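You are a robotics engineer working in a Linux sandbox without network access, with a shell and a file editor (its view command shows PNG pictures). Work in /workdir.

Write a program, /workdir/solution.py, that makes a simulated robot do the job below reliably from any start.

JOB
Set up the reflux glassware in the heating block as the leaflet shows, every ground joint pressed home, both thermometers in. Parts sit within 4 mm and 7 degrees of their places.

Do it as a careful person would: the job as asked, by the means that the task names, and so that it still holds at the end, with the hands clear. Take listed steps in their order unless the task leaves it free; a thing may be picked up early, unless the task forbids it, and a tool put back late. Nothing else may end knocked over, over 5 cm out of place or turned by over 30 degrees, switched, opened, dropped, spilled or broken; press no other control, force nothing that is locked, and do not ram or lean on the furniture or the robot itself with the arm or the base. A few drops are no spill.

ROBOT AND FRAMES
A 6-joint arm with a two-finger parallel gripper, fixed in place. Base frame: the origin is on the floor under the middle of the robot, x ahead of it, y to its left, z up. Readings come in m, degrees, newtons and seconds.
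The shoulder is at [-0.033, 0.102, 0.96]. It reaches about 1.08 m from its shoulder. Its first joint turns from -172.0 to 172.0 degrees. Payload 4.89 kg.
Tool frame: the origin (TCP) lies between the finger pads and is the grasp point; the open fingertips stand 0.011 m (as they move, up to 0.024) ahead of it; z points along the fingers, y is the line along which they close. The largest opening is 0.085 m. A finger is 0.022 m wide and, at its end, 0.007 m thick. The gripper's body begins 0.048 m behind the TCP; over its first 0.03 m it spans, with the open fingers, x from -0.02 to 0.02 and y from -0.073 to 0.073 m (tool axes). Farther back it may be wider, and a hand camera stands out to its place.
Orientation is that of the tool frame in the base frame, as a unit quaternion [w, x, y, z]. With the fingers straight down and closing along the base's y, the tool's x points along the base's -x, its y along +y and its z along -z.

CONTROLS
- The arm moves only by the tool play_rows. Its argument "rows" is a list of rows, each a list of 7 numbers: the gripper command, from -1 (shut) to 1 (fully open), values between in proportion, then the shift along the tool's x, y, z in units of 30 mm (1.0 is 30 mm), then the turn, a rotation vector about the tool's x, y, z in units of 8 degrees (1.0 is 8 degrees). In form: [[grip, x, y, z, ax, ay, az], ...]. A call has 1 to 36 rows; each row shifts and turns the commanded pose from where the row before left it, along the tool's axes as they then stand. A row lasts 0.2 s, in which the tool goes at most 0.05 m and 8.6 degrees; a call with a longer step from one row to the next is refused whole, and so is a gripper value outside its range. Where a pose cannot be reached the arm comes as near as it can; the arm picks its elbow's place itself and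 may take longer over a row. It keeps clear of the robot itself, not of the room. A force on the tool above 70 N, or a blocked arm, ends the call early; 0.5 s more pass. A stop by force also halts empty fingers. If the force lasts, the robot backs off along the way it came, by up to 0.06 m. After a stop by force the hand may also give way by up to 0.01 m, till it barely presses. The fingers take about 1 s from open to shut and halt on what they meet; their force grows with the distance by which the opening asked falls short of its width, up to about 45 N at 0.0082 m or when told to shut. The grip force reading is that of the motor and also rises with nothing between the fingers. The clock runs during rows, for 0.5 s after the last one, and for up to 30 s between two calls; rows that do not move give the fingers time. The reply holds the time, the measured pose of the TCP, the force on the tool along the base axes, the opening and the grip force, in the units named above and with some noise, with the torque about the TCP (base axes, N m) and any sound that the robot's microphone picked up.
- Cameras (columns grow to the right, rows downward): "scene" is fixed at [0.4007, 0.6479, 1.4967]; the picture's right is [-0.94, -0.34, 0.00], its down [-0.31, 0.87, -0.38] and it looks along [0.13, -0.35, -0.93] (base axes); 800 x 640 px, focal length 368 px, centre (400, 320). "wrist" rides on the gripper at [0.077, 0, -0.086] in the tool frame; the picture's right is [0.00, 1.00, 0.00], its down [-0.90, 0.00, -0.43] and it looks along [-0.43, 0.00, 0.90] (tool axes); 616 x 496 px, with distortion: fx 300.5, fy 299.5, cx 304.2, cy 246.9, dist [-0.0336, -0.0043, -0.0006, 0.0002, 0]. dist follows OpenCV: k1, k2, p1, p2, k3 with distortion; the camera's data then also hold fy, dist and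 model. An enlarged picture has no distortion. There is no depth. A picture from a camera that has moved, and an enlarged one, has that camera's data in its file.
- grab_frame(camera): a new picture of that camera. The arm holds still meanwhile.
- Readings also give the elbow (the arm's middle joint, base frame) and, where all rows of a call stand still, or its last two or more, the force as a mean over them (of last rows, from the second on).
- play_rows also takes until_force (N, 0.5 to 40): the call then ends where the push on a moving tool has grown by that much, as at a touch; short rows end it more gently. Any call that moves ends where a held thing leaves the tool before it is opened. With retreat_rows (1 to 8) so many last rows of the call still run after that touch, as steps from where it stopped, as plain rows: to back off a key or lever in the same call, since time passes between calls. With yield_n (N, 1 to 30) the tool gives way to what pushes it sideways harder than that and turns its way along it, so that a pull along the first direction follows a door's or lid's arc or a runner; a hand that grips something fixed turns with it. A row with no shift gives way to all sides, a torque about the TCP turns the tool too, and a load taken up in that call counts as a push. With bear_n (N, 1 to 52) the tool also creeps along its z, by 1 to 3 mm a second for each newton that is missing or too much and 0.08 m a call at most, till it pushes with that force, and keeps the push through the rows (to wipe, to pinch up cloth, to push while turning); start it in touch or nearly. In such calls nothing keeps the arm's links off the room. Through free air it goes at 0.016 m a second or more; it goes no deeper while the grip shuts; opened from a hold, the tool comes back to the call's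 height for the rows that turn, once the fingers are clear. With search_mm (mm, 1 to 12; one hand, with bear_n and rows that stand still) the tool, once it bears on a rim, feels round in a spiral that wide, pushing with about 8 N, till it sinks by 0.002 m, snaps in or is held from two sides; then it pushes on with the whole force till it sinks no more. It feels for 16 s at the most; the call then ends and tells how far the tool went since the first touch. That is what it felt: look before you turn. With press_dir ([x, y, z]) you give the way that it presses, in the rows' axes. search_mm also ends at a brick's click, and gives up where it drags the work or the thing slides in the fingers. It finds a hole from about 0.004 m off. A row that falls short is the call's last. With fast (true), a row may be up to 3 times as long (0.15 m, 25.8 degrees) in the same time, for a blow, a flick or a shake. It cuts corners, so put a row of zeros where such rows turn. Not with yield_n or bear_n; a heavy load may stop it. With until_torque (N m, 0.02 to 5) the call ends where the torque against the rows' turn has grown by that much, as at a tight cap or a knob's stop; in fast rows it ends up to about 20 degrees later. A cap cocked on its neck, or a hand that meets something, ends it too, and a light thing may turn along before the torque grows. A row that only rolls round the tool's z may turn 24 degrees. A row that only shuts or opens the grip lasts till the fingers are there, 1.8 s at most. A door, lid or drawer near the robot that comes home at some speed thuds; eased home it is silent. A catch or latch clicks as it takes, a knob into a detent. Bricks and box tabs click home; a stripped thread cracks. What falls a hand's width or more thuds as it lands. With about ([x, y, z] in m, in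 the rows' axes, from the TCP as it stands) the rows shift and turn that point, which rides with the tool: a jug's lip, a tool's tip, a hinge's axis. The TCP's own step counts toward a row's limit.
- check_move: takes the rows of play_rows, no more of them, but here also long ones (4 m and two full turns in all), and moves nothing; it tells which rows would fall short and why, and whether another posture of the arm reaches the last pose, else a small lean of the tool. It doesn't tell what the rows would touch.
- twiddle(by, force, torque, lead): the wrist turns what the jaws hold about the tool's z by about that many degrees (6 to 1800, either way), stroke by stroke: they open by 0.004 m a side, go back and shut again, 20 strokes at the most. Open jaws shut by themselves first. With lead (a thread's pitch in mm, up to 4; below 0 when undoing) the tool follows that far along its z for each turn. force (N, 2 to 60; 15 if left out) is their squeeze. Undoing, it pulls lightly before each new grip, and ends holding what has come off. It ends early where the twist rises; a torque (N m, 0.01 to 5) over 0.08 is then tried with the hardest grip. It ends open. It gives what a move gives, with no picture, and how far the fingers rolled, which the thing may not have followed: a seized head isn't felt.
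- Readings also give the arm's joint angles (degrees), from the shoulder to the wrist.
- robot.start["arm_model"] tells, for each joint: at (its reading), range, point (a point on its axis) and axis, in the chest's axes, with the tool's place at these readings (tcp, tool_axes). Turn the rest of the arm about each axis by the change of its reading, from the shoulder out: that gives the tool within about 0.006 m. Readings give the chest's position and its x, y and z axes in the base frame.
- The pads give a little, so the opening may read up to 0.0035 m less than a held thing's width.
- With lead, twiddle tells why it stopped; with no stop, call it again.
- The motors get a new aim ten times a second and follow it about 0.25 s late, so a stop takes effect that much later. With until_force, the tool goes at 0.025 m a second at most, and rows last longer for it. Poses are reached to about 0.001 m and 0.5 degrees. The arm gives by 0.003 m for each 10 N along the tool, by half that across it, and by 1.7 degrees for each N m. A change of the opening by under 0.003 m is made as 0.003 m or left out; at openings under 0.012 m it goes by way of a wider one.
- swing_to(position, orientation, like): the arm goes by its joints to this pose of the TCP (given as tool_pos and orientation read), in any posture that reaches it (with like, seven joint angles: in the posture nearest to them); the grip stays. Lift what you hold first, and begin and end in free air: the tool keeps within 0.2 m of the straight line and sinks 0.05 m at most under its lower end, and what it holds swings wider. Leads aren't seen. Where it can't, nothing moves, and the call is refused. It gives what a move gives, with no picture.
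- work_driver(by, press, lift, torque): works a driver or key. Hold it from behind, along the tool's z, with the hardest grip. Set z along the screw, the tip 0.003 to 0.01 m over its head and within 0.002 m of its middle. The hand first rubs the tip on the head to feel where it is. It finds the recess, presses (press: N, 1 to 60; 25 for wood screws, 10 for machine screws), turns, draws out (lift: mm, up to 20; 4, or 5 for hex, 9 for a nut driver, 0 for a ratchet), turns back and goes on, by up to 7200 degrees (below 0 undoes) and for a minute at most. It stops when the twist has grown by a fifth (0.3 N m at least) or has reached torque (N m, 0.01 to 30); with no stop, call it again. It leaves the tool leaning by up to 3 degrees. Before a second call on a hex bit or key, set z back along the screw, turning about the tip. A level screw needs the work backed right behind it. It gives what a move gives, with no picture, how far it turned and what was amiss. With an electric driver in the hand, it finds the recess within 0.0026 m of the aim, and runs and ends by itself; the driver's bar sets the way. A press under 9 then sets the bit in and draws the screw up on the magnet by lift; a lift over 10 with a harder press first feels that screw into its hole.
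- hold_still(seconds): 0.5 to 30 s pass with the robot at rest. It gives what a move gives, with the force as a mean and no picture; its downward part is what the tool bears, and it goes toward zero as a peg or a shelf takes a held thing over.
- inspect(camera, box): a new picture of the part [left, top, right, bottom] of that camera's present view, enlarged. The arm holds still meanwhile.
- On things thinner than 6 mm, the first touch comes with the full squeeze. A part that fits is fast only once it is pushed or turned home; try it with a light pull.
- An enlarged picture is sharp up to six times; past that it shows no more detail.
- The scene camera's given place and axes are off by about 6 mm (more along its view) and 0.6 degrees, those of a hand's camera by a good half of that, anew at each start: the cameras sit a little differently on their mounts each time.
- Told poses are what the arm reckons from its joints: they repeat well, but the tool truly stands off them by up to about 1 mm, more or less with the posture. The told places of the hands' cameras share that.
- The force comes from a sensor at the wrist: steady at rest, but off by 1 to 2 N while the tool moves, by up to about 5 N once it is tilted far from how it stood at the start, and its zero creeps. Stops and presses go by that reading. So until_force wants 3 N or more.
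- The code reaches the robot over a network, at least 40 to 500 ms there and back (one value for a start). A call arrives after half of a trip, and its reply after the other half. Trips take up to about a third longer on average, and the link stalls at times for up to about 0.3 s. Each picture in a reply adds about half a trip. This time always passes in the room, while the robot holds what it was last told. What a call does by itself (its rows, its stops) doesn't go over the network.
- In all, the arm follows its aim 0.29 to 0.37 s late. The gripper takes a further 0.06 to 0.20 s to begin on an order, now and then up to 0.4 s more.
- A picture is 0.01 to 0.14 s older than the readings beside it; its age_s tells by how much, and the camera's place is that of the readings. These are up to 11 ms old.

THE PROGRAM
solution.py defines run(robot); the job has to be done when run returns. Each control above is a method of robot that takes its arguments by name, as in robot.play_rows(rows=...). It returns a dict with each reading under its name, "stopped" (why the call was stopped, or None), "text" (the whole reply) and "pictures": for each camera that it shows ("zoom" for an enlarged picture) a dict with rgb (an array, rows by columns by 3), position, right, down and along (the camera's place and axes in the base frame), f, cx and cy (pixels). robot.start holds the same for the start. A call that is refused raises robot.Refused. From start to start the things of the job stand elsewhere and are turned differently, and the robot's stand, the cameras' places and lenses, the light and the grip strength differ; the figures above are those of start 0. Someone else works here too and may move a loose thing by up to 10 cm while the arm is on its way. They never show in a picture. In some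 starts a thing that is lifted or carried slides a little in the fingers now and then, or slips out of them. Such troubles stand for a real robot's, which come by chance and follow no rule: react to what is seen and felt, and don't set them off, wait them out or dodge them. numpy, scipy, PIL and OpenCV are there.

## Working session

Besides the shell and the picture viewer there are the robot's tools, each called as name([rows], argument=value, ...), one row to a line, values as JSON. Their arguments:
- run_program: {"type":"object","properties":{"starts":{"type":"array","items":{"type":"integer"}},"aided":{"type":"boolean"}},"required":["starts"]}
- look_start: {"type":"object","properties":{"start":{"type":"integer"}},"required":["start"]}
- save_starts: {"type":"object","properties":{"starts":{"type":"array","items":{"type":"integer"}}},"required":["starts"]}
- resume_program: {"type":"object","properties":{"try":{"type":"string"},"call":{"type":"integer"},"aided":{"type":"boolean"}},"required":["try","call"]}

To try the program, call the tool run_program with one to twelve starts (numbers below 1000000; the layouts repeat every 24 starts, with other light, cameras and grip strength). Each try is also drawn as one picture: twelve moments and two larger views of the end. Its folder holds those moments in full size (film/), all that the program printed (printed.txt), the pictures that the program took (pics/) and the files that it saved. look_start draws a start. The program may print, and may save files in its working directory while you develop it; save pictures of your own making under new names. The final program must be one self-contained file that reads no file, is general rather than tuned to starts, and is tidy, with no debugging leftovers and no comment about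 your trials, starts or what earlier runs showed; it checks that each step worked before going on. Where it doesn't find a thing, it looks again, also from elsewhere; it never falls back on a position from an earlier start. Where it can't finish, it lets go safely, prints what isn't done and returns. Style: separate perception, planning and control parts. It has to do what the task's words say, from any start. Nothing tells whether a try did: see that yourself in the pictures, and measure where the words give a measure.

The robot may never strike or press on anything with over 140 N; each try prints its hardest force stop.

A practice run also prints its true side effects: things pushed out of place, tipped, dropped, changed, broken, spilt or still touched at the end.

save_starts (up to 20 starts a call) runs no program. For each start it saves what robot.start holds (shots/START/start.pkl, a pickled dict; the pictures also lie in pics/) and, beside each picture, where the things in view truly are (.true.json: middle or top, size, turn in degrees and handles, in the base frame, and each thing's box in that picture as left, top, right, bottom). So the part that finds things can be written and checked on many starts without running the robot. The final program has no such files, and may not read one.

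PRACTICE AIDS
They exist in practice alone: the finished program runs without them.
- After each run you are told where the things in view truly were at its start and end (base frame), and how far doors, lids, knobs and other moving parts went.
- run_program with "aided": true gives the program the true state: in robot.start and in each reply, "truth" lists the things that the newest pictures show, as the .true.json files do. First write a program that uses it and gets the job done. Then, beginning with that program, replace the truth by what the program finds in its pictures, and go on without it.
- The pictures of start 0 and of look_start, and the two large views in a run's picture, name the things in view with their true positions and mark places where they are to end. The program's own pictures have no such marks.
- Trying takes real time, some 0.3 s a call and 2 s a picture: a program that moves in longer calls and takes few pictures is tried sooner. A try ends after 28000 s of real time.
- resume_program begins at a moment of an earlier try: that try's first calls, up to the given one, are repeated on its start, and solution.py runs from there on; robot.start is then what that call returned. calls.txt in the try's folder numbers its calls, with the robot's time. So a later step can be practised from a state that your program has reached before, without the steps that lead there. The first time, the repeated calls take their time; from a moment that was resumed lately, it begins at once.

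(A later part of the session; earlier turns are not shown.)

View /workdir/v/a.png

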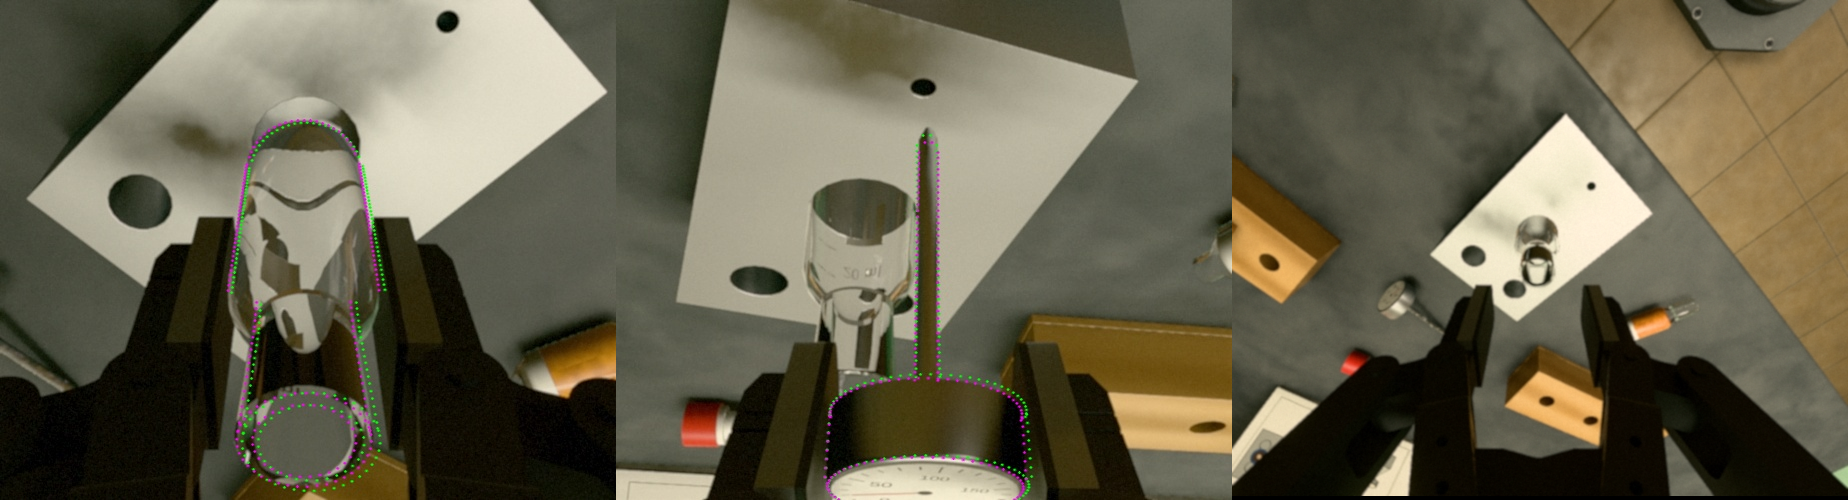

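```bash
cd /workdir && ls -la . src runs | head -100 && cat src/a_head.py src/b_shapes.py
```

```text
.:
total 176
drwxr-xr-x  8 agent agent  4096 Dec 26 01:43 .
drwxr-xr-x 22 root  root   4096 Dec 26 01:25 ..
-rw-r--r--  1 agent agent  2306 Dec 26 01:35 cal.pkl
-rw-r--r--  1 agent agent 17649 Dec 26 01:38 cal2.pkl
-rw-r--r--  1 agent agent  3212 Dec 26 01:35 dev1.py
-rw-r--r--  1 agent agent  2096 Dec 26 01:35 dev2.py
-rw-r--r--  1 agent agent  2447 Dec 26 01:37 dev3.py
-rw-r--r--  1 agent agent   389 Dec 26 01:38 dev4.py
-rw-r--r--  1 agent agent   353 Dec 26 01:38 dev5.py
-rw-r--r--  1 agent agent  1289 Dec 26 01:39 dev6.py
-rw-r--r--  1 agent agent  2271 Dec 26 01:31 devlib.py
-rw-r--r--  1 agent agent  1639 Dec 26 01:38 dims.py
-rw-r--r--  1 agent agent  3277 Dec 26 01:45 exp1.py
-rw-r--r--  1 agent agent   712 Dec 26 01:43 exp2.py
-rw-r--r--  1 agent agent   942 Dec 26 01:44 exp_common.py
-rw-r--r--  1 agent agent   491 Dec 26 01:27 lib0.py
-rw-r--r--  1 agent agent   492 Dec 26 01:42 mkexp.py
-rw-r--r--  1 agent agent   589 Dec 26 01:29 mont.py
-rw-r--r--  1 agent agent  6062 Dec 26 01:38 o.txt
-rw-r--r--  1 agent agent  1114 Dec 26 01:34 ortho.py
drwxr-xr-x  2 agent agent  4096 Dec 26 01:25 pics
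drwxr-xr-x 22 agent agent  4096 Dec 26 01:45 runs
drwxr-xr-x 14 agent agent  4096 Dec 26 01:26 shots
-rw-r--r--  1 agent agent 50819 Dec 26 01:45 solution.py
drwxr-xr-x  2 agent agent  4096 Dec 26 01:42 src
drwxr-xr-x  3 agent agent  4096 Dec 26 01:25 start0
drwxr-xr-x  2 agent agent  4096 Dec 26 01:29 v

runs:
total 88
drwxr-xr-x 22 agent agent 4096 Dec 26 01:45 .
drwxr-xr-x  8 agent agent 4096 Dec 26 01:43 ..
drwxr-xr-x  3 agent agent 4096 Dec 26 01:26 002_start1
drwxr-xr-x  4 agent agent 4096 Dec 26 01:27 003_start0
drwxr-xr-x  4 agent agent 4096 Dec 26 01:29 004_start1
drwxr-xr-x  4 agent agent 4096 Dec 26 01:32 005_start0
drwxr-xr-x  4 agent agent 4096 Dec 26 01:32 005_start3
drwxr-xr-x  4 agent agent 4096 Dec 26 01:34 006_start1
drwxr-xr-x  4 agent agent 4096 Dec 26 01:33 006_start10
drwxr-xr-x  4 agent agent 4096 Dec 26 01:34 006_start11
drwxr-xr-x  4 agent agent 4096 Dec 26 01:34 006_start2
drwxr-xr-x  4 agent agent 4096 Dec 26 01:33 006_start4
drwxr-xr-x  4 agent agent 4096 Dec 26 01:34 006_start5
drwxr-xr-x  4 agent agent 4096 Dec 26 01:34 006_start6
drwxr-xr-x  4 agent agent 4096 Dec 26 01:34 006_start7
drwxr-xr-x  4 agent agent 4096 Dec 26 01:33 006_start8
drwxr-xr-x  4 agent agent 4096 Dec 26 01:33 006_start9
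drwxr-xr-x  4 agent agent 4096 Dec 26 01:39 007_start3
drwxr-xr-x  4 agent agent 4096 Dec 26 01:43 008_start10
drwxr-xr-x  4 agent agent 4096 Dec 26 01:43 009_start10
drwxr-xr-x  4 agent agent 4096 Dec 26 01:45 010_start10
drwxr-xr-x  4 agent agent 4096 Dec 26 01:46 011_start10

src:
total 60
drwxr-xr-x 2 agent agent  4096 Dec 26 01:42 .
drwxr-xr-x 8 agent agent  4096 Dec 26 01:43 ..
-rw-r--r-- 1 agent agent  1954 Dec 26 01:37 a_head.py
-rw-r--r-- 1 agent agent 10028 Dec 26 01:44 b_shapes.py
-rw-r--r-- 1 agent agent  8953 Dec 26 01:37 c_vision.py
-rw-r--r-- 1 agent agent 18979 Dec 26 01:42 e_plan.py
-rw-r--r-- 1 agent agent  4025 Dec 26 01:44 f_control.py
"""Sets up the reflux glassware in the heating block, in the order of the leaflet.

The file has five parts: the shapes of the things, perception, planning, control and the job.
Lengths are in metres and angles in radians unless a name or a comment says otherwise.
"""
from dataclasses import dataclass, field, replace

import cv2
import numpy as np
from scipy.spatial.transform import Rotation

MM = 0.001
DEG = np.pi / 180
UP = np.array([0.0, 0.0, 1.0])


def unit(v):
    v = np.asarray(v, float)
    return v / np.maximum(np.linalg.norm(v, axis=-1, keepdims=True), 1e-12)


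def turn(vector):
    """Rotation matrix of a rotation vector."""
    return cv2.Rodrigues(np.asarray(vector, float))[0]


def turn_vector(matrix):
    return Rotation.from_matrix(matrix).as_rotvec()


def level(heading):
    """Horizontal unit vector."""
    return np.array([np.cos(heading), np.sin(heading), 0.0])


def heading_of(v):
    return float(np.arctan2(v[1], v[0]))


def wrap(angle):
    return (angle + np.pi) % (2 * np.pi) - np.pi


def angle_between(a, b):
    return float(np.arccos(np.clip(unit(a) @ unit(b), -1, 1)))


@dataclass(frozen=True)
class Pose:
    """A rigid frame: axes R (columns) and origin p."""
    R: np.ndarray
    p: np.ndarray

    def __matmul__(self, other):
        return Pose(self.R @ other.R, self.R @ other.p + self.p)

    def inverse(self):
        return Pose(self.R.T, -self.R.T @ self.p)

    def to_world(self, points):
        return np.asarray(points) @ self.R.T + self.p

    def to_local(self, points):
        return (np.asarray(points) - self.p) @ self.R

    def shifted(self, by):
        return Pose(self.R, self.p + by)

    def turned(self, vector, about):
        Q = turn(vector)
        return Pose(Q @ self.R, Q @ (self.p - about) + about)

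    @property
    def axis(self):
        return self.R[:, 2]


def upright(position, heading=0.0):
    return Pose(turn(UP * heading), np.asarray(position, float))


# ======================================================================================
# Shapes. A part's origin is the middle of its lower end and z is its axis. Tables are in mm.
# ======================================================================================

class Shape:
    """Edges and outline of a thing, as the cameras see them."""

    def __init__(self):
        self.cones = []      # (start, end, start radius, end radius): give the outline
        self.rings = []      # (middle, radius): circular edges round z
        self.lines = []      # (start, end): straight edges
        self.drums = []      # (x, low z, high z, radius): hide what lies behind them
        self.boxes = []      # (low corner, high corner): hide what lies behind them
        self._samples = {}

    def lathe(self, profile, edges=(), x=0.0):
        """A turned body with (z, radius) profile; circular edges at the steps and as listed."""
        profile = np.array(profile, float) * MM
        for (z0, r0), (z1, r1) in zip(profile, profile[1:]):
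            if z1 > z0:
                self.cones.append((np.array([x * MM, 0, z0]), np.array([x * MM, 0, z1]), r0, r1))
                self.drums.append((x * MM, z0, z1, min(r0, r1)))
        for z, r in edges:
            self.ring((x, 0, z), r)
        return self

    def tube(self, path, radius):
        path = np.array(path, float) * MM
        self.cones += [(a, b, radius * MM, radius * MM) for a, b in zip(path, path[1:])]
        return self

    def ring(self, middle, radius):
        self.rings.append((np.array(middle, float) * MM, radius * MM))
        return self

    def outline(self, corners):
        corners = np.array(corners, float) * MM
        self.lines += list(zip(corners, corners[1:]))
        return self

    def slab(self, length, width, height):
        x, y = length / 2, width / 2
        self.boxes.append((np.array([-x, -y, 0]) * MM, np.array([x, y, height]) * MM))
        return self.outline([(x, y, height), (-x, y, height), (-x, -y, height),
                             (x, -y, height), (x, y, height)])

    def _sampled(self, step):
        """Points on the fixed edges with their tangents, and points on the cones' axes."""
        if step not in self._samples:
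            def spread(length):
                n = max(1, round(length / step))
                return ((np.arange(n) + 0.5) / n)[:, None]
            fixed, spine = [np.zeros((0, 6))], [np.zeros((0, 8))]
            for a, b in self.lines:
                t = spread(np.linalg.norm(b - a))
                fixed.append(np.c_[a + t * (b - a), unit(b - a) + 0 * t])
            for middle, r in self.rings:
                w = 2 * np.pi * spread(max(2 * np.pi * r, 10 * step))
                fixed.append(np.c_[middle + r * np.c_[np.cos(w), np.sin(w), 0 * w],
                                   -np.sin(w), np.cos(w), 0 * w])
            for a, b, r0, r1 in self.cones:
                length = np.linalg.norm(b - a)
                t = spread(length)
                spine.append(np.c_[a + t * (b - a), unit(b - a) + 0 * t, r0 + t * (r1 - r0),
                                   (r1 - r0) / length + 0 * t])
            self._samples[step] = np.vstack(fixed), np.vstack(spine)
        return self._samples[step]

    def contour(self, eye, step):
        """Edge points and tangents that can be seen from the eye, all in the shape's frame."""
        fixed, spine = self._sampled(step)
        points, tangents = [fixed[:, :3]], [fixed[:, 3:]]
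        if len(spine):
            middle, axis, r, slope = spine[:, :3], spine[:, 3:6], spine[:, 6:7], spine[:, 7:]
            sight = eye - middle
            ahead = (sight * axis).sum(1, keepdims=True)
            across = sight - ahead * axis
            cos = (r + slope * ahead) / np.maximum(np.linalg.norm(across, axis=1, keepdims=True), 1e-9)
            seen = np.abs(cos[:, 0]) < 0.9
            toward = unit(across)
            side = np.cross(axis, toward) * np.sqrt(np.maximum(1 - cos ** 2, 0))
            for radial in (cos * toward + side, cos * toward - side):
                points.append((middle + r * radial)[seen])
                tangents.append((axis + slope * radial)[seen])
        points, tangents = np.vstack(points), np.vstack(tangents)
        seen = ~self.hides(points, eye)
        return points[seen], tangents[seen]

    def hides(self, points, eye, skin=0.3 * MM):
        """Which points the shape's own body hides from the eye."""
        ray = eye - points
        ray = np.where(np.abs(ray) < 1e-9, 1e-9, ray)
        hidden = np.zeros(len(points), bool)
        if self.drums:
            x, z0, z1, r = np.array(self.drums).T[:, :, None]
            px, py = points[:, 0] - x, points[:, 1]
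            a = ray[:, 0] ** 2 + ray[:, 1] ** 2
            b = (px * ray[:, 0] + py * ray[:, 1]) / a
            root = b * b - (px * px + py * py - (r - skin) ** 2) / a
            half = np.sqrt(np.maximum(root, 0))
            ta, tb = (z0 + skin - points[:, 2]) / ray[:, 2], (z1 - skin - points[:, 2]) / ray[:, 2]
            enter = np.maximum(np.maximum(-b - half, np.minimum(ta, tb)), 0)
            leave = np.minimum(np.minimum(-b + half, np.maximum(ta, tb)), 1)
            hidden |= (enter < leave).any(0)
        for low, high in self.boxes:
            ta, tb = (low + skin - points) / ray, (high - skin - points) / ray
            hidden |= np.maximum(np.minimum(ta, tb).max(1), 0) < np.minimum(np.maximum(ta, tb).min(1), 1)
        return hidden


JOINT = 20 * MM                        # length of a ground joint
CONE = [(1, 6.2), (20, 7.25)]          # its inner half
COLLAR = [(20, 9.8), (23, 9.8)]
COLLAR_EDGES = [(0, 5.4), (20, 9.8), (23, 9.8)]


def socket(top):
    return [(top - 22.5, 8.6), (top, 9.65)]


def socket_edges(top):
    return [(top, 9.65), (top, 7.5), (top - 22.5, 8.6)]


SHAPES = {
    'vial': Shape().lathe([(1, 14), (50, 14), (50, 8.6), (58, 8.6), (80, 9.65)], [(0.4, 13.65), (80, 9.7), (80, 7.45)]),
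    'dial': Shape().lathe([(3, 2), (62, 2), (62, 16), (73.5, 16)], [(62, 16), (74, 15.5)]).outline([(-1.5, 0, 1), (1.5, 0, 1)]),
    'head': Shape().lathe(CONE + COLLAR + [(23, 6.5), (48, 6.5), (54, 8.6)] + socket(76.5),
                          COLLAR_EDGES + socket_edges(76.5))
                   .lathe([(50, 5), (60, 5)] + socket(82.5), socket_edges(82.5), x=42)
                   .tube([(7, 0, 34.5), (35, 0, 41), (39.5, 0, 44), (42, 0, 50)], 5),
    'adapter': Shape().lathe(CONE + COLLAR + [(23, 11), (40, 11)],
                             [(0, 5.4), (20, 9.8), (23, 11), (40, 11)]),
    'stem': Shape().lathe([(0, 3), (132, 3), (132, 6.9), (144, 6.9), (144, 3), (175, 3)],
                          [(131.8, 6.9), (144.1, 6.9), (175.2, 2.8)]),
    'condenser': Shape().lathe(CONE + COLLAR + [(23, 6), (26.4, 6), (26.4, 13), (87.7, 13), (87.7, 6), (92.5, 6)] + socket(115),
                               COLLAR_EDGES + [(26.4, 13), (87.7, 13)] + socket_edges(115)),
    'tube': Shape().lathe(CONE + COLLAR + [(23, 5.85), (31, 10.5), (64.5, 10.5), (71, 4.8), (78.3, 4.8)],
                          COLLAR_EDGES + [(28.2, 8.85), (58.3, 10.2), (78.3, 4.7)]),
    'block': Shape().slab(130.3, 85.3, 38).ring((0, 0, 38), 14.3).ring((-48, 0, 38), 2.7)
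                    .ring((44, 20, 38), 8.8).ring((44, -20, 38), 8.8),
    'low rack': Shape().slab(170, 60, 34),
    'high rack': Shape().slab(190, 60, 50),
    'leaflet': Shape().outline([(-210, -66, 90), (-210, -96, 0), (210, -96, 0), (210, -66, 90)]),
}


@dataclass(frozen=True)
class Part:
    """What handling needs to know of a part, in mm."""
    title: str
    bulk: tuple        # cylinders (x, low z, high z, radius) that enclose it
    holds: tuple       # (x, low z, high z, width) of the stretches to grip it by; the first to mount it
    floor: float       # the fingers stay above this z while it is mounted
    carrier: str       # what it is mounted in
    mouth: tuple       # where that thing's opening is, in that thing's frame
    depth: float       # how far it goes in
    press: float       # N with which it is seated

    @property
    def length(self):
        return max(high for _, _, high, _ in self.bulk) * MM

    @property
    def middle(self):
        return np.array([max(x for x, _, _, _ in self.bulk) * MM / 2, 0.0, self.length / 2])


PARTS = {
    'vial': Part('reaction vial', ((0, 0, 55, 14), (0, 55, 80, 9.7)), ((0, 24, 50, 28),), 35,
                 'block', (0, 0, 38), 30, 10),
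    'dial': Part('dial thermometer', ((0, 0, 62, 2), (0, 62, 74, 16)), ((0, 62, 74, 32), (0, 25, 45, 4)), 45,
                 'block', (-48, 0, 38), 30, 6),
    'head': Part('two-necked head', ((0, 0, 20, 7.3), (0, 20, 23, 9.8), (0, 23, 54, 7), (0, 54, 76.5, 9.7),
                                     (42, 60, 82.5, 9.7), (42, 42, 60, 5), (12, 30, 41, 6), (22, 33, 43, 6), (32, 35, 46, 6)),
                 ((0, 56, 76, 19), (42, 62, 82, 19), (0, 4, 23, 19.6)), 50, 'vial', (0, 0, 80), 20, 30),
    'adapter': Part('thermometer adapter', ((0, 0, 20, 7.3), (0, 20, 40, 11)), ((0, 23, 40, 22),), 16,
                    'head', (0, 0, 76.5), 20, 30),
    'stem': Part('stem thermometer', ((0, 0, 175, 3), (0, 132, 144, 7)), ((0, 132, 144, 14),), 134,
                 'adapter', (0, 0, 40), 132, 6),
    'condenser': Part('air condenser', ((0, 0, 23, 7.3), (0, 20, 26, 9.8), (0, 26, 88, 13), (0, 88, 115, 9.7)),
                      ((0, 60, 88, 26),), 56, 'head', (42, 0, 82.5), 20, 30),
    'tube': Part('drying tube', ((0, 0, 20, 7.3), (0, 20, 68, 10.5), (0, 68, 78.5, 4.8)), ((0, 33, 63, 21),), 25,
                 'condenser', (0, 0, 115), 20, 30),
}

# Boxes (low corner, high corner) that enclose the furniture of the bench; the high rack has a peg.
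FURNITURE = {
    'block': [((-65, -42.5, 0), (65, 42.5, 38))],
    'low rack': [((-85, -30, 0), (85, 30, 34))],
    'high rack': [((-95, -30, 0), (95, 30, 50)), ((-38, -16, 50), (38, 16, 76))],
}
LEAFLET = np.array([210, 96, 265]) * MM      # half its width, half its depth and its height; a tent
```

```bash
cd /workdir && cat src/c_vision.py src/f_control.py
```

```text
# ======================================================================================
# Perception
# ======================================================================================

class View:
    """An undistorted picture with the place of its camera."""

    def __init__(self, picture, mount):
        self.rgb = picture['rgb']
        self.f = float(picture['f'])
        self.middle = np.array([picture['cx'], picture['cy']]) - 0.5
        self.size = np.array(self.rgb.shape[1::-1])
        u, _, vt = np.linalg.svd(np.c_[picture['right'], picture['down'], picture['along']])
        self.told = Pose(u @ vt, np.array(picture['position'], float))
        self.camera = self.told @ mount
        self._cache = {}

    def project(self, points):
        v = self.camera.to_local(points)
        return self.middle + self.f * v[..., :2] / np.maximum(v[..., 2:], 1e-3)

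    def holds(self, pixels, margin=3):
        return ((pixels > margin) & (pixels < self.size - 1 - margin)).all(-1)

    def scale(self, point):
        """Pixels per metre at that point."""
        return self.f / max(self.camera.to_local(point)[2], 0.02)

    def contour(self, shape, pose, step):
        """World points of the shape's visible edges, their pixels and their normals in the picture."""
        points, tangents = shape.contour(pose.to_local(self.camera.p), step)
        points = pose.to_world(points)
        pixels = self.project(points)
        along = unit(self.project(points + 1e-4 * tangents @ pose.R.T) - pixels)
        return points, pixels, np.c_[along[:, 1], -along[:, 0]]

    def blurred(self, sigma):
        key = 'blurred', round(2 * np.log2(sigma))
        if key not in self._cache:
            tone = np.sqrt(self.rgb.astype(np.float32) + 8)
            self._cache[key] = cv2.GaussianBlur(tone, (0, 0), 2 ** (key[1] / 2))
        return self._cache[key]

    def grain(self):
        """Per pixel, the direction of fine edges as a doubled angle; 1 long where one is clear."""
        if 'grain' not in self._cache:
            fine = self.blurred(0.7) - self.blurred(2.8)
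            gx = cv2.Sobel(fine, cv2.CV_32F, 1, 0)
            gy = cv2.Sobel(fine, cv2.CV_32F, 0, 1)
            xx, yy, xy = (cv2.GaussianBlur(t.sum(2), (0, 0), 1.0) for t in (gx * gx, gy * gy, gx * gy))
            floor = GRAIN_FLOOR * np.percentile(xx + yy, 40) + 1e-3
            self._cache['grain'] = np.dstack([xx - yy, 2 * xy]) / (xx + yy + floor)[..., None]
        return self._cache['grain']

    def soft_grain(self, sigma):
        key = 'soft', round(2 * np.log2(sigma))
        if key not in self._cache:
            self._cache[key] = cv2.GaussianBlur(self.grain(), (0, 0), 2 ** (key[1] / 2))
        return self._cache[key]


GRAIN_FLOOR = 4.0


def sample(image, pixels):
    """Image values at a (rows, columns, 2) array of pixels; 0 outside."""
    return cv2.remap(image, np.asarray(pixels, np.float32), None, cv2.INTER_LINEAR)


def doubled(normals):
    return np.c_[normals[:, 0] ** 2 - normals[:, 1] ** 2, 2 * normals[:, 0] * normals[:, 1]]


def nearest_edges(view, pixels, normals, reach):
    """For each contour pixel, the offset along its normal to the likeliest edge, and a weight."""
    image = view.blurred(max(0.7, reach / 6))
    step = max(0.5, reach / 10)
    offsets = np.arange(-round(reach / step) - 2, round(reach / step) + 3) * step
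    line = pixels[:, None] + offsets[None, :, None] * normals[:, None]
    beside = (normals[:, ::-1] * [-1, 1])[:, None] * max(1.5, reach / 5)
    profile = sum(sample(image, line + k * beside) for k in (-1, 0, 1))
    slope = np.linalg.norm(profile[:, 2:] - profile[:, :-2], axis=2)
    offsets, line = offsets[1:-1], line[:, 1:-1]
    agrees = np.clip((sample(view.grain(), line) * doubled(normals)[:, None]).sum(2), 0, 1)
    peak = (slope[:, 1:-1] >= slope[:, :-2]) & (slope[:, 1:-1] > slope[:, 2:])
    merit = np.sqrt(slope) * agrees * np.exp(-(offsets / reach) ** 2)
    best = np.argmax(merit[:, 1:-1] * peak, 1) + 1
    rows = np.arange(len(best))
    a, b, c = slope[rows, best - 1], slope[rows, best], slope[rows, best + 1]
    offset = offsets[best] + step * np.clip((a - c) / (2 * (a - 2 * b + c) - 1e-6), -0.5, 0.5)
    return offset, agrees[rows, best] * peak[rows, best - 1] * view.holds(pixels, reach + 3)


def edge_equations(view, shape, pose, reach, step):
    """Contour points, the way each moves its edge (px per m), the edge's offset (px) and a weight."""
    points, pixels, normals = view.contour(shape, pose, step)
    inside = view.holds(pixels)
    if not inside.any():
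        return np.zeros((0, 3)), np.zeros((0, 3)), np.zeros(0), np.zeros(0)
    points, pixels, normals = points[inside], pixels[inside], normals[inside]
    reach = max(reach * view.scale(points.mean(0)), 1.5)
    offset, weight = nearest_edges(view, pixels, normals, reach)
    v = view.camera.to_local(points)
    way = np.c_[normals, -(normals * v[:, :2]).sum(1) / v[:, 2]] * (view.f / v[:, 2:])
    spread = reach / 2.5
    return points, way @ view.camera.R.T, offset, weight / (1 + (offset / spread) ** 2) / spread ** 2


def fit(views, shape, pose, freedom, axes=np.eye(3), pivot=None, reaches=(2.5, 1.8, 1.2, 0.8, 0.6, 0.5, 0.5)):
    """Moves the pose till the shape's edges lie on those of the pictures.

    freedom: how far the pose may be off, as three shifts along and three turns about the axes.
    """
    freedom = np.maximum(np.asarray(freedom, float), 1e-7)
    pivot = np.zeros(3) if pivot is None else pivot
    moved = np.zeros(6)
    for reach in np.repeat(reaches, 2):
        about = pose.to_world(pivot)
        normal, pull = np.diag(1 / freedom ** 2), -moved / freedom ** 2
        for view in views:
            points, way, offset, weight = edge_equations(view, shape, pose, reach * MM, 1.5 * MM)
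            rows = np.c_[way @ axes, np.cross(points - about, way) @ axes]
            normal += rows.T @ (rows * weight[:, None])
            pull += rows.T @ (offset * weight)
        step = np.linalg.solve(normal, pull)
        pose = pose.turned(axes @ step[3:], about).shifted(axes @ step[:3])
        moved += step
    return pose


def support(views, shape, pose):
    """The share of the shape's edges that the pictures show where they should be."""
    values = []
    for view in views:
        _, pixels, normals = view.contour(shape, pose, 1.5 * MM)
        inside = view.holds(pixels)
        if inside.any():
            values.append((sample(view.grain(), pixels[None, inside])[0] * doubled(normals[inside])).sum(1))
    return float(np.concatenate(values).mean()) if values else 0.0


def sweep(views, shape, poses, shifts, tolerance, step=4 * MM):
    """Edge support of every pose at every shift: an array of poses by shifts."""
    scores = np.zeros((len(poses), len(shifts)), np.float32)
    counts = np.zeros_like(scores)
    whole = np.ones((len(poses), 1), np.float32)
    for view in views:
        grain = view.soft_grain(max(0.7, tolerance * view.scale(poses[0].p)))
        grain = np.dstack([grain, np.ones_like(grain[..., 0])])
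        moves = (shifts @ view.camera.R).astype(np.float32)
        for i, pose in enumerate(poses):
            points, _, normals = view.contour(shape, pose, step)
            if not len(points):
                continue
            v = view.camera.to_local(points).astype(np.float32)
            zoom = np.float32(view.f) / (v[:, 2] + moves[:, 2:])
            seen = cv2.remap(grain, (v[:, 0] + moves[:, :1]) * zoom + np.float32(view.middle[0]),
                             (v[:, 1] + moves[:, 1:2]) * zoom + np.float32(view.middle[1]), cv2.INTER_NEAREST)
            wanted = doubled(normals).astype(np.float32)
            scores[i] += seen[..., 0] @ wanted[:, 0] + seen[..., 1] @ wanted[:, 1]
            counts[i] += seen[..., 2].sum(1)
            whole[i] = max(whole[i], len(points))
    return scores / np.maximum(counts, 0.85 * whole)


def calibrate(views, shape, pose):
    """Finds how the hand camera truly sits on its mount, from several views of one level thing."""
    freedom = np.r_[[20 * MM] * 3, 1e-7, 1e-7, 5 * DEG, [4 * MM] * 3, [0.4 * DEG] * 3]
    moved = np.zeros(12)
    for reach in np.repeat((8, 6, 4, 2.5, 1.5, 1.0, 0.7, 0.6), 3):
        normal, pull = np.diag(1 / freedom ** 2), -moved / freedom ** 2
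        for view in views:
            points, way, offset, weight = edge_equations(view, shape, pose, reach * MM, 3 * MM)
            eye = view.camera
            rows = np.c_[way, np.cross(points - pose.p, way), -way @ eye.R, -np.cross(points - eye.p, way) @ eye.R]
            normal += rows.T @ (rows * weight[:, None])
            pull += rows.T @ (offset * weight)
        step = np.linalg.solve(normal, pull)
        moved += step
        pose = pose.turned(step[3:6], pose.p).shifted(step[:3])
        mount = Pose(turn(moved[9:]), moved[6:9].copy())
        for view in views:
            view.camera = view.told @ mount
    return mount, pose


# ======================================================================================
# Control
# ======================================================================================

class Hand:
    """Moves the tool, works the fingers and takes the pictures."""

    def __init__(self, robot):
        self.robot = robot
        self.command = 1.0
        self.mount = Pose(np.eye(3), np.zeros(3))     # the camera's true place in its told frame
        self.read(robot.start)
        self.aim = self.pose                          # the commanded pose, from which rows count

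    def read(self, reply):
        w, x, y, z = reply['orientation']
        self.pose = Pose(Rotation.from_quat([x, y, z, w]).as_matrix(), np.array(reply['tool_pos'], float))
        self.opening = float(reply['gripper_width'])
        self.force = np.array(reply.get('mean force', reply['ft_force']), float)
        self.stopped = reply['stopped']
        self.reply = reply

    def play(self, poses, **options):
        """One call with a row to each pose."""
        rows = []
        for last, pose in zip([self.aim] + poses, poses):
            step = last.inverse() @ pose
            rows.append([self.command, *(step.p / 0.03), *(turn_vector(step.R) / (8 * DEG))])
        begun = self.aim
        self.read(self.robot.play_rows(rows=[[float(value) for value in row] for row in rows], **options))
        self.aim = poses[-1]
        miss = self.pose.p - self.aim.p
        twist = turn_vector(self.pose.R @ self.aim.R.T)
        way = self.aim.p - begun.p
        if self.stopped and 'until_force' in options and np.linalg.norm(twist) < 2 * DEG and way.any():
            self.aim = self.aim.shifted(unit(way) * (miss @ unit(way)))
        elif self.stopped or 'bear_n' in options or 'yield_n' in options or np.linalg.norm(miss) > 4 * MM:
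            self.aim = self.pose
        elif np.linalg.norm(way) > 0.02 and not options:
            self.aim = Pose(turn(0.4 * twist) @ self.aim.R, self.aim.p + 0.4 * miss)

    def follow(self, path, pace=0.04, **options):
        """Goes along the poses, starting and ending gently, at most that far a row. False if stopped."""
        path = [self.aim] + list(path)
        turns = [turn_vector(b.R @ a.R.T) for a, b in zip(path, path[1:])]
        effort = [max(np.linalg.norm(b.p - a.p) / pace, np.linalg.norm(w) / (180 * DEG * pace), 1e-6)
                  for a, b, w in zip(path, path[1:], turns)]
        marks = np.r_[0, np.cumsum(effort)]
        count = int(marks[-1]) + 3
        speed = np.minimum(1, np.minimum(np.arange(1, count + 1), np.arange(count, 0, -1)) / 2)
        poses = []
        for mark in np.cumsum(speed) / speed.sum() * marks[-1]:
            i = min(np.searchsorted(marks, mark) - 1, len(effort) - 1)
            t = (mark - marks[i]) / effort[i]
            poses.append(Pose(turn(t * turns[i]) @ path[i].R, path[i].p + t * (path[i + 1].p - path[i].p)))
        poses.append(poses[-1])
        for first in range(0, len(poses), 36):
            self.play(poses[first:first + 36], **options)
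            if self.stopped:
                return False
        return True

    def still(self, rows=2, **options):
        self.play([self.aim] * rows, **options)

    def open_to(self, opening):
        self.command = float(np.clip(2 * opening / FULL_OPENING - 1, -1, 1))
        self.still(1)

    def picture(self, point, radius):
        """An enlarged view of what lies within that radius of the point."""
        camera = self.pose @ CAMERA @ self.mount
        v = camera.to_local(point)
        lens = self.robot.start['pictures']['wrist']
        size = np.array(lens['rgb'].shape[1::-1])
        half = np.clip(lens['f'] * radius / v[2], 42, size[1] / 2 - 1) * size / size[1]
        middle = np.clip([lens['cx'], lens['cy']] + lens['f'] * v[:2] / v[2], half, size - half)
        box = [int(value) for value in (*(middle - half), *(middle + half))]
        return View(self.robot.inspect(camera='wrist', box=box)['pictures']['zoom'], self.mount)
```

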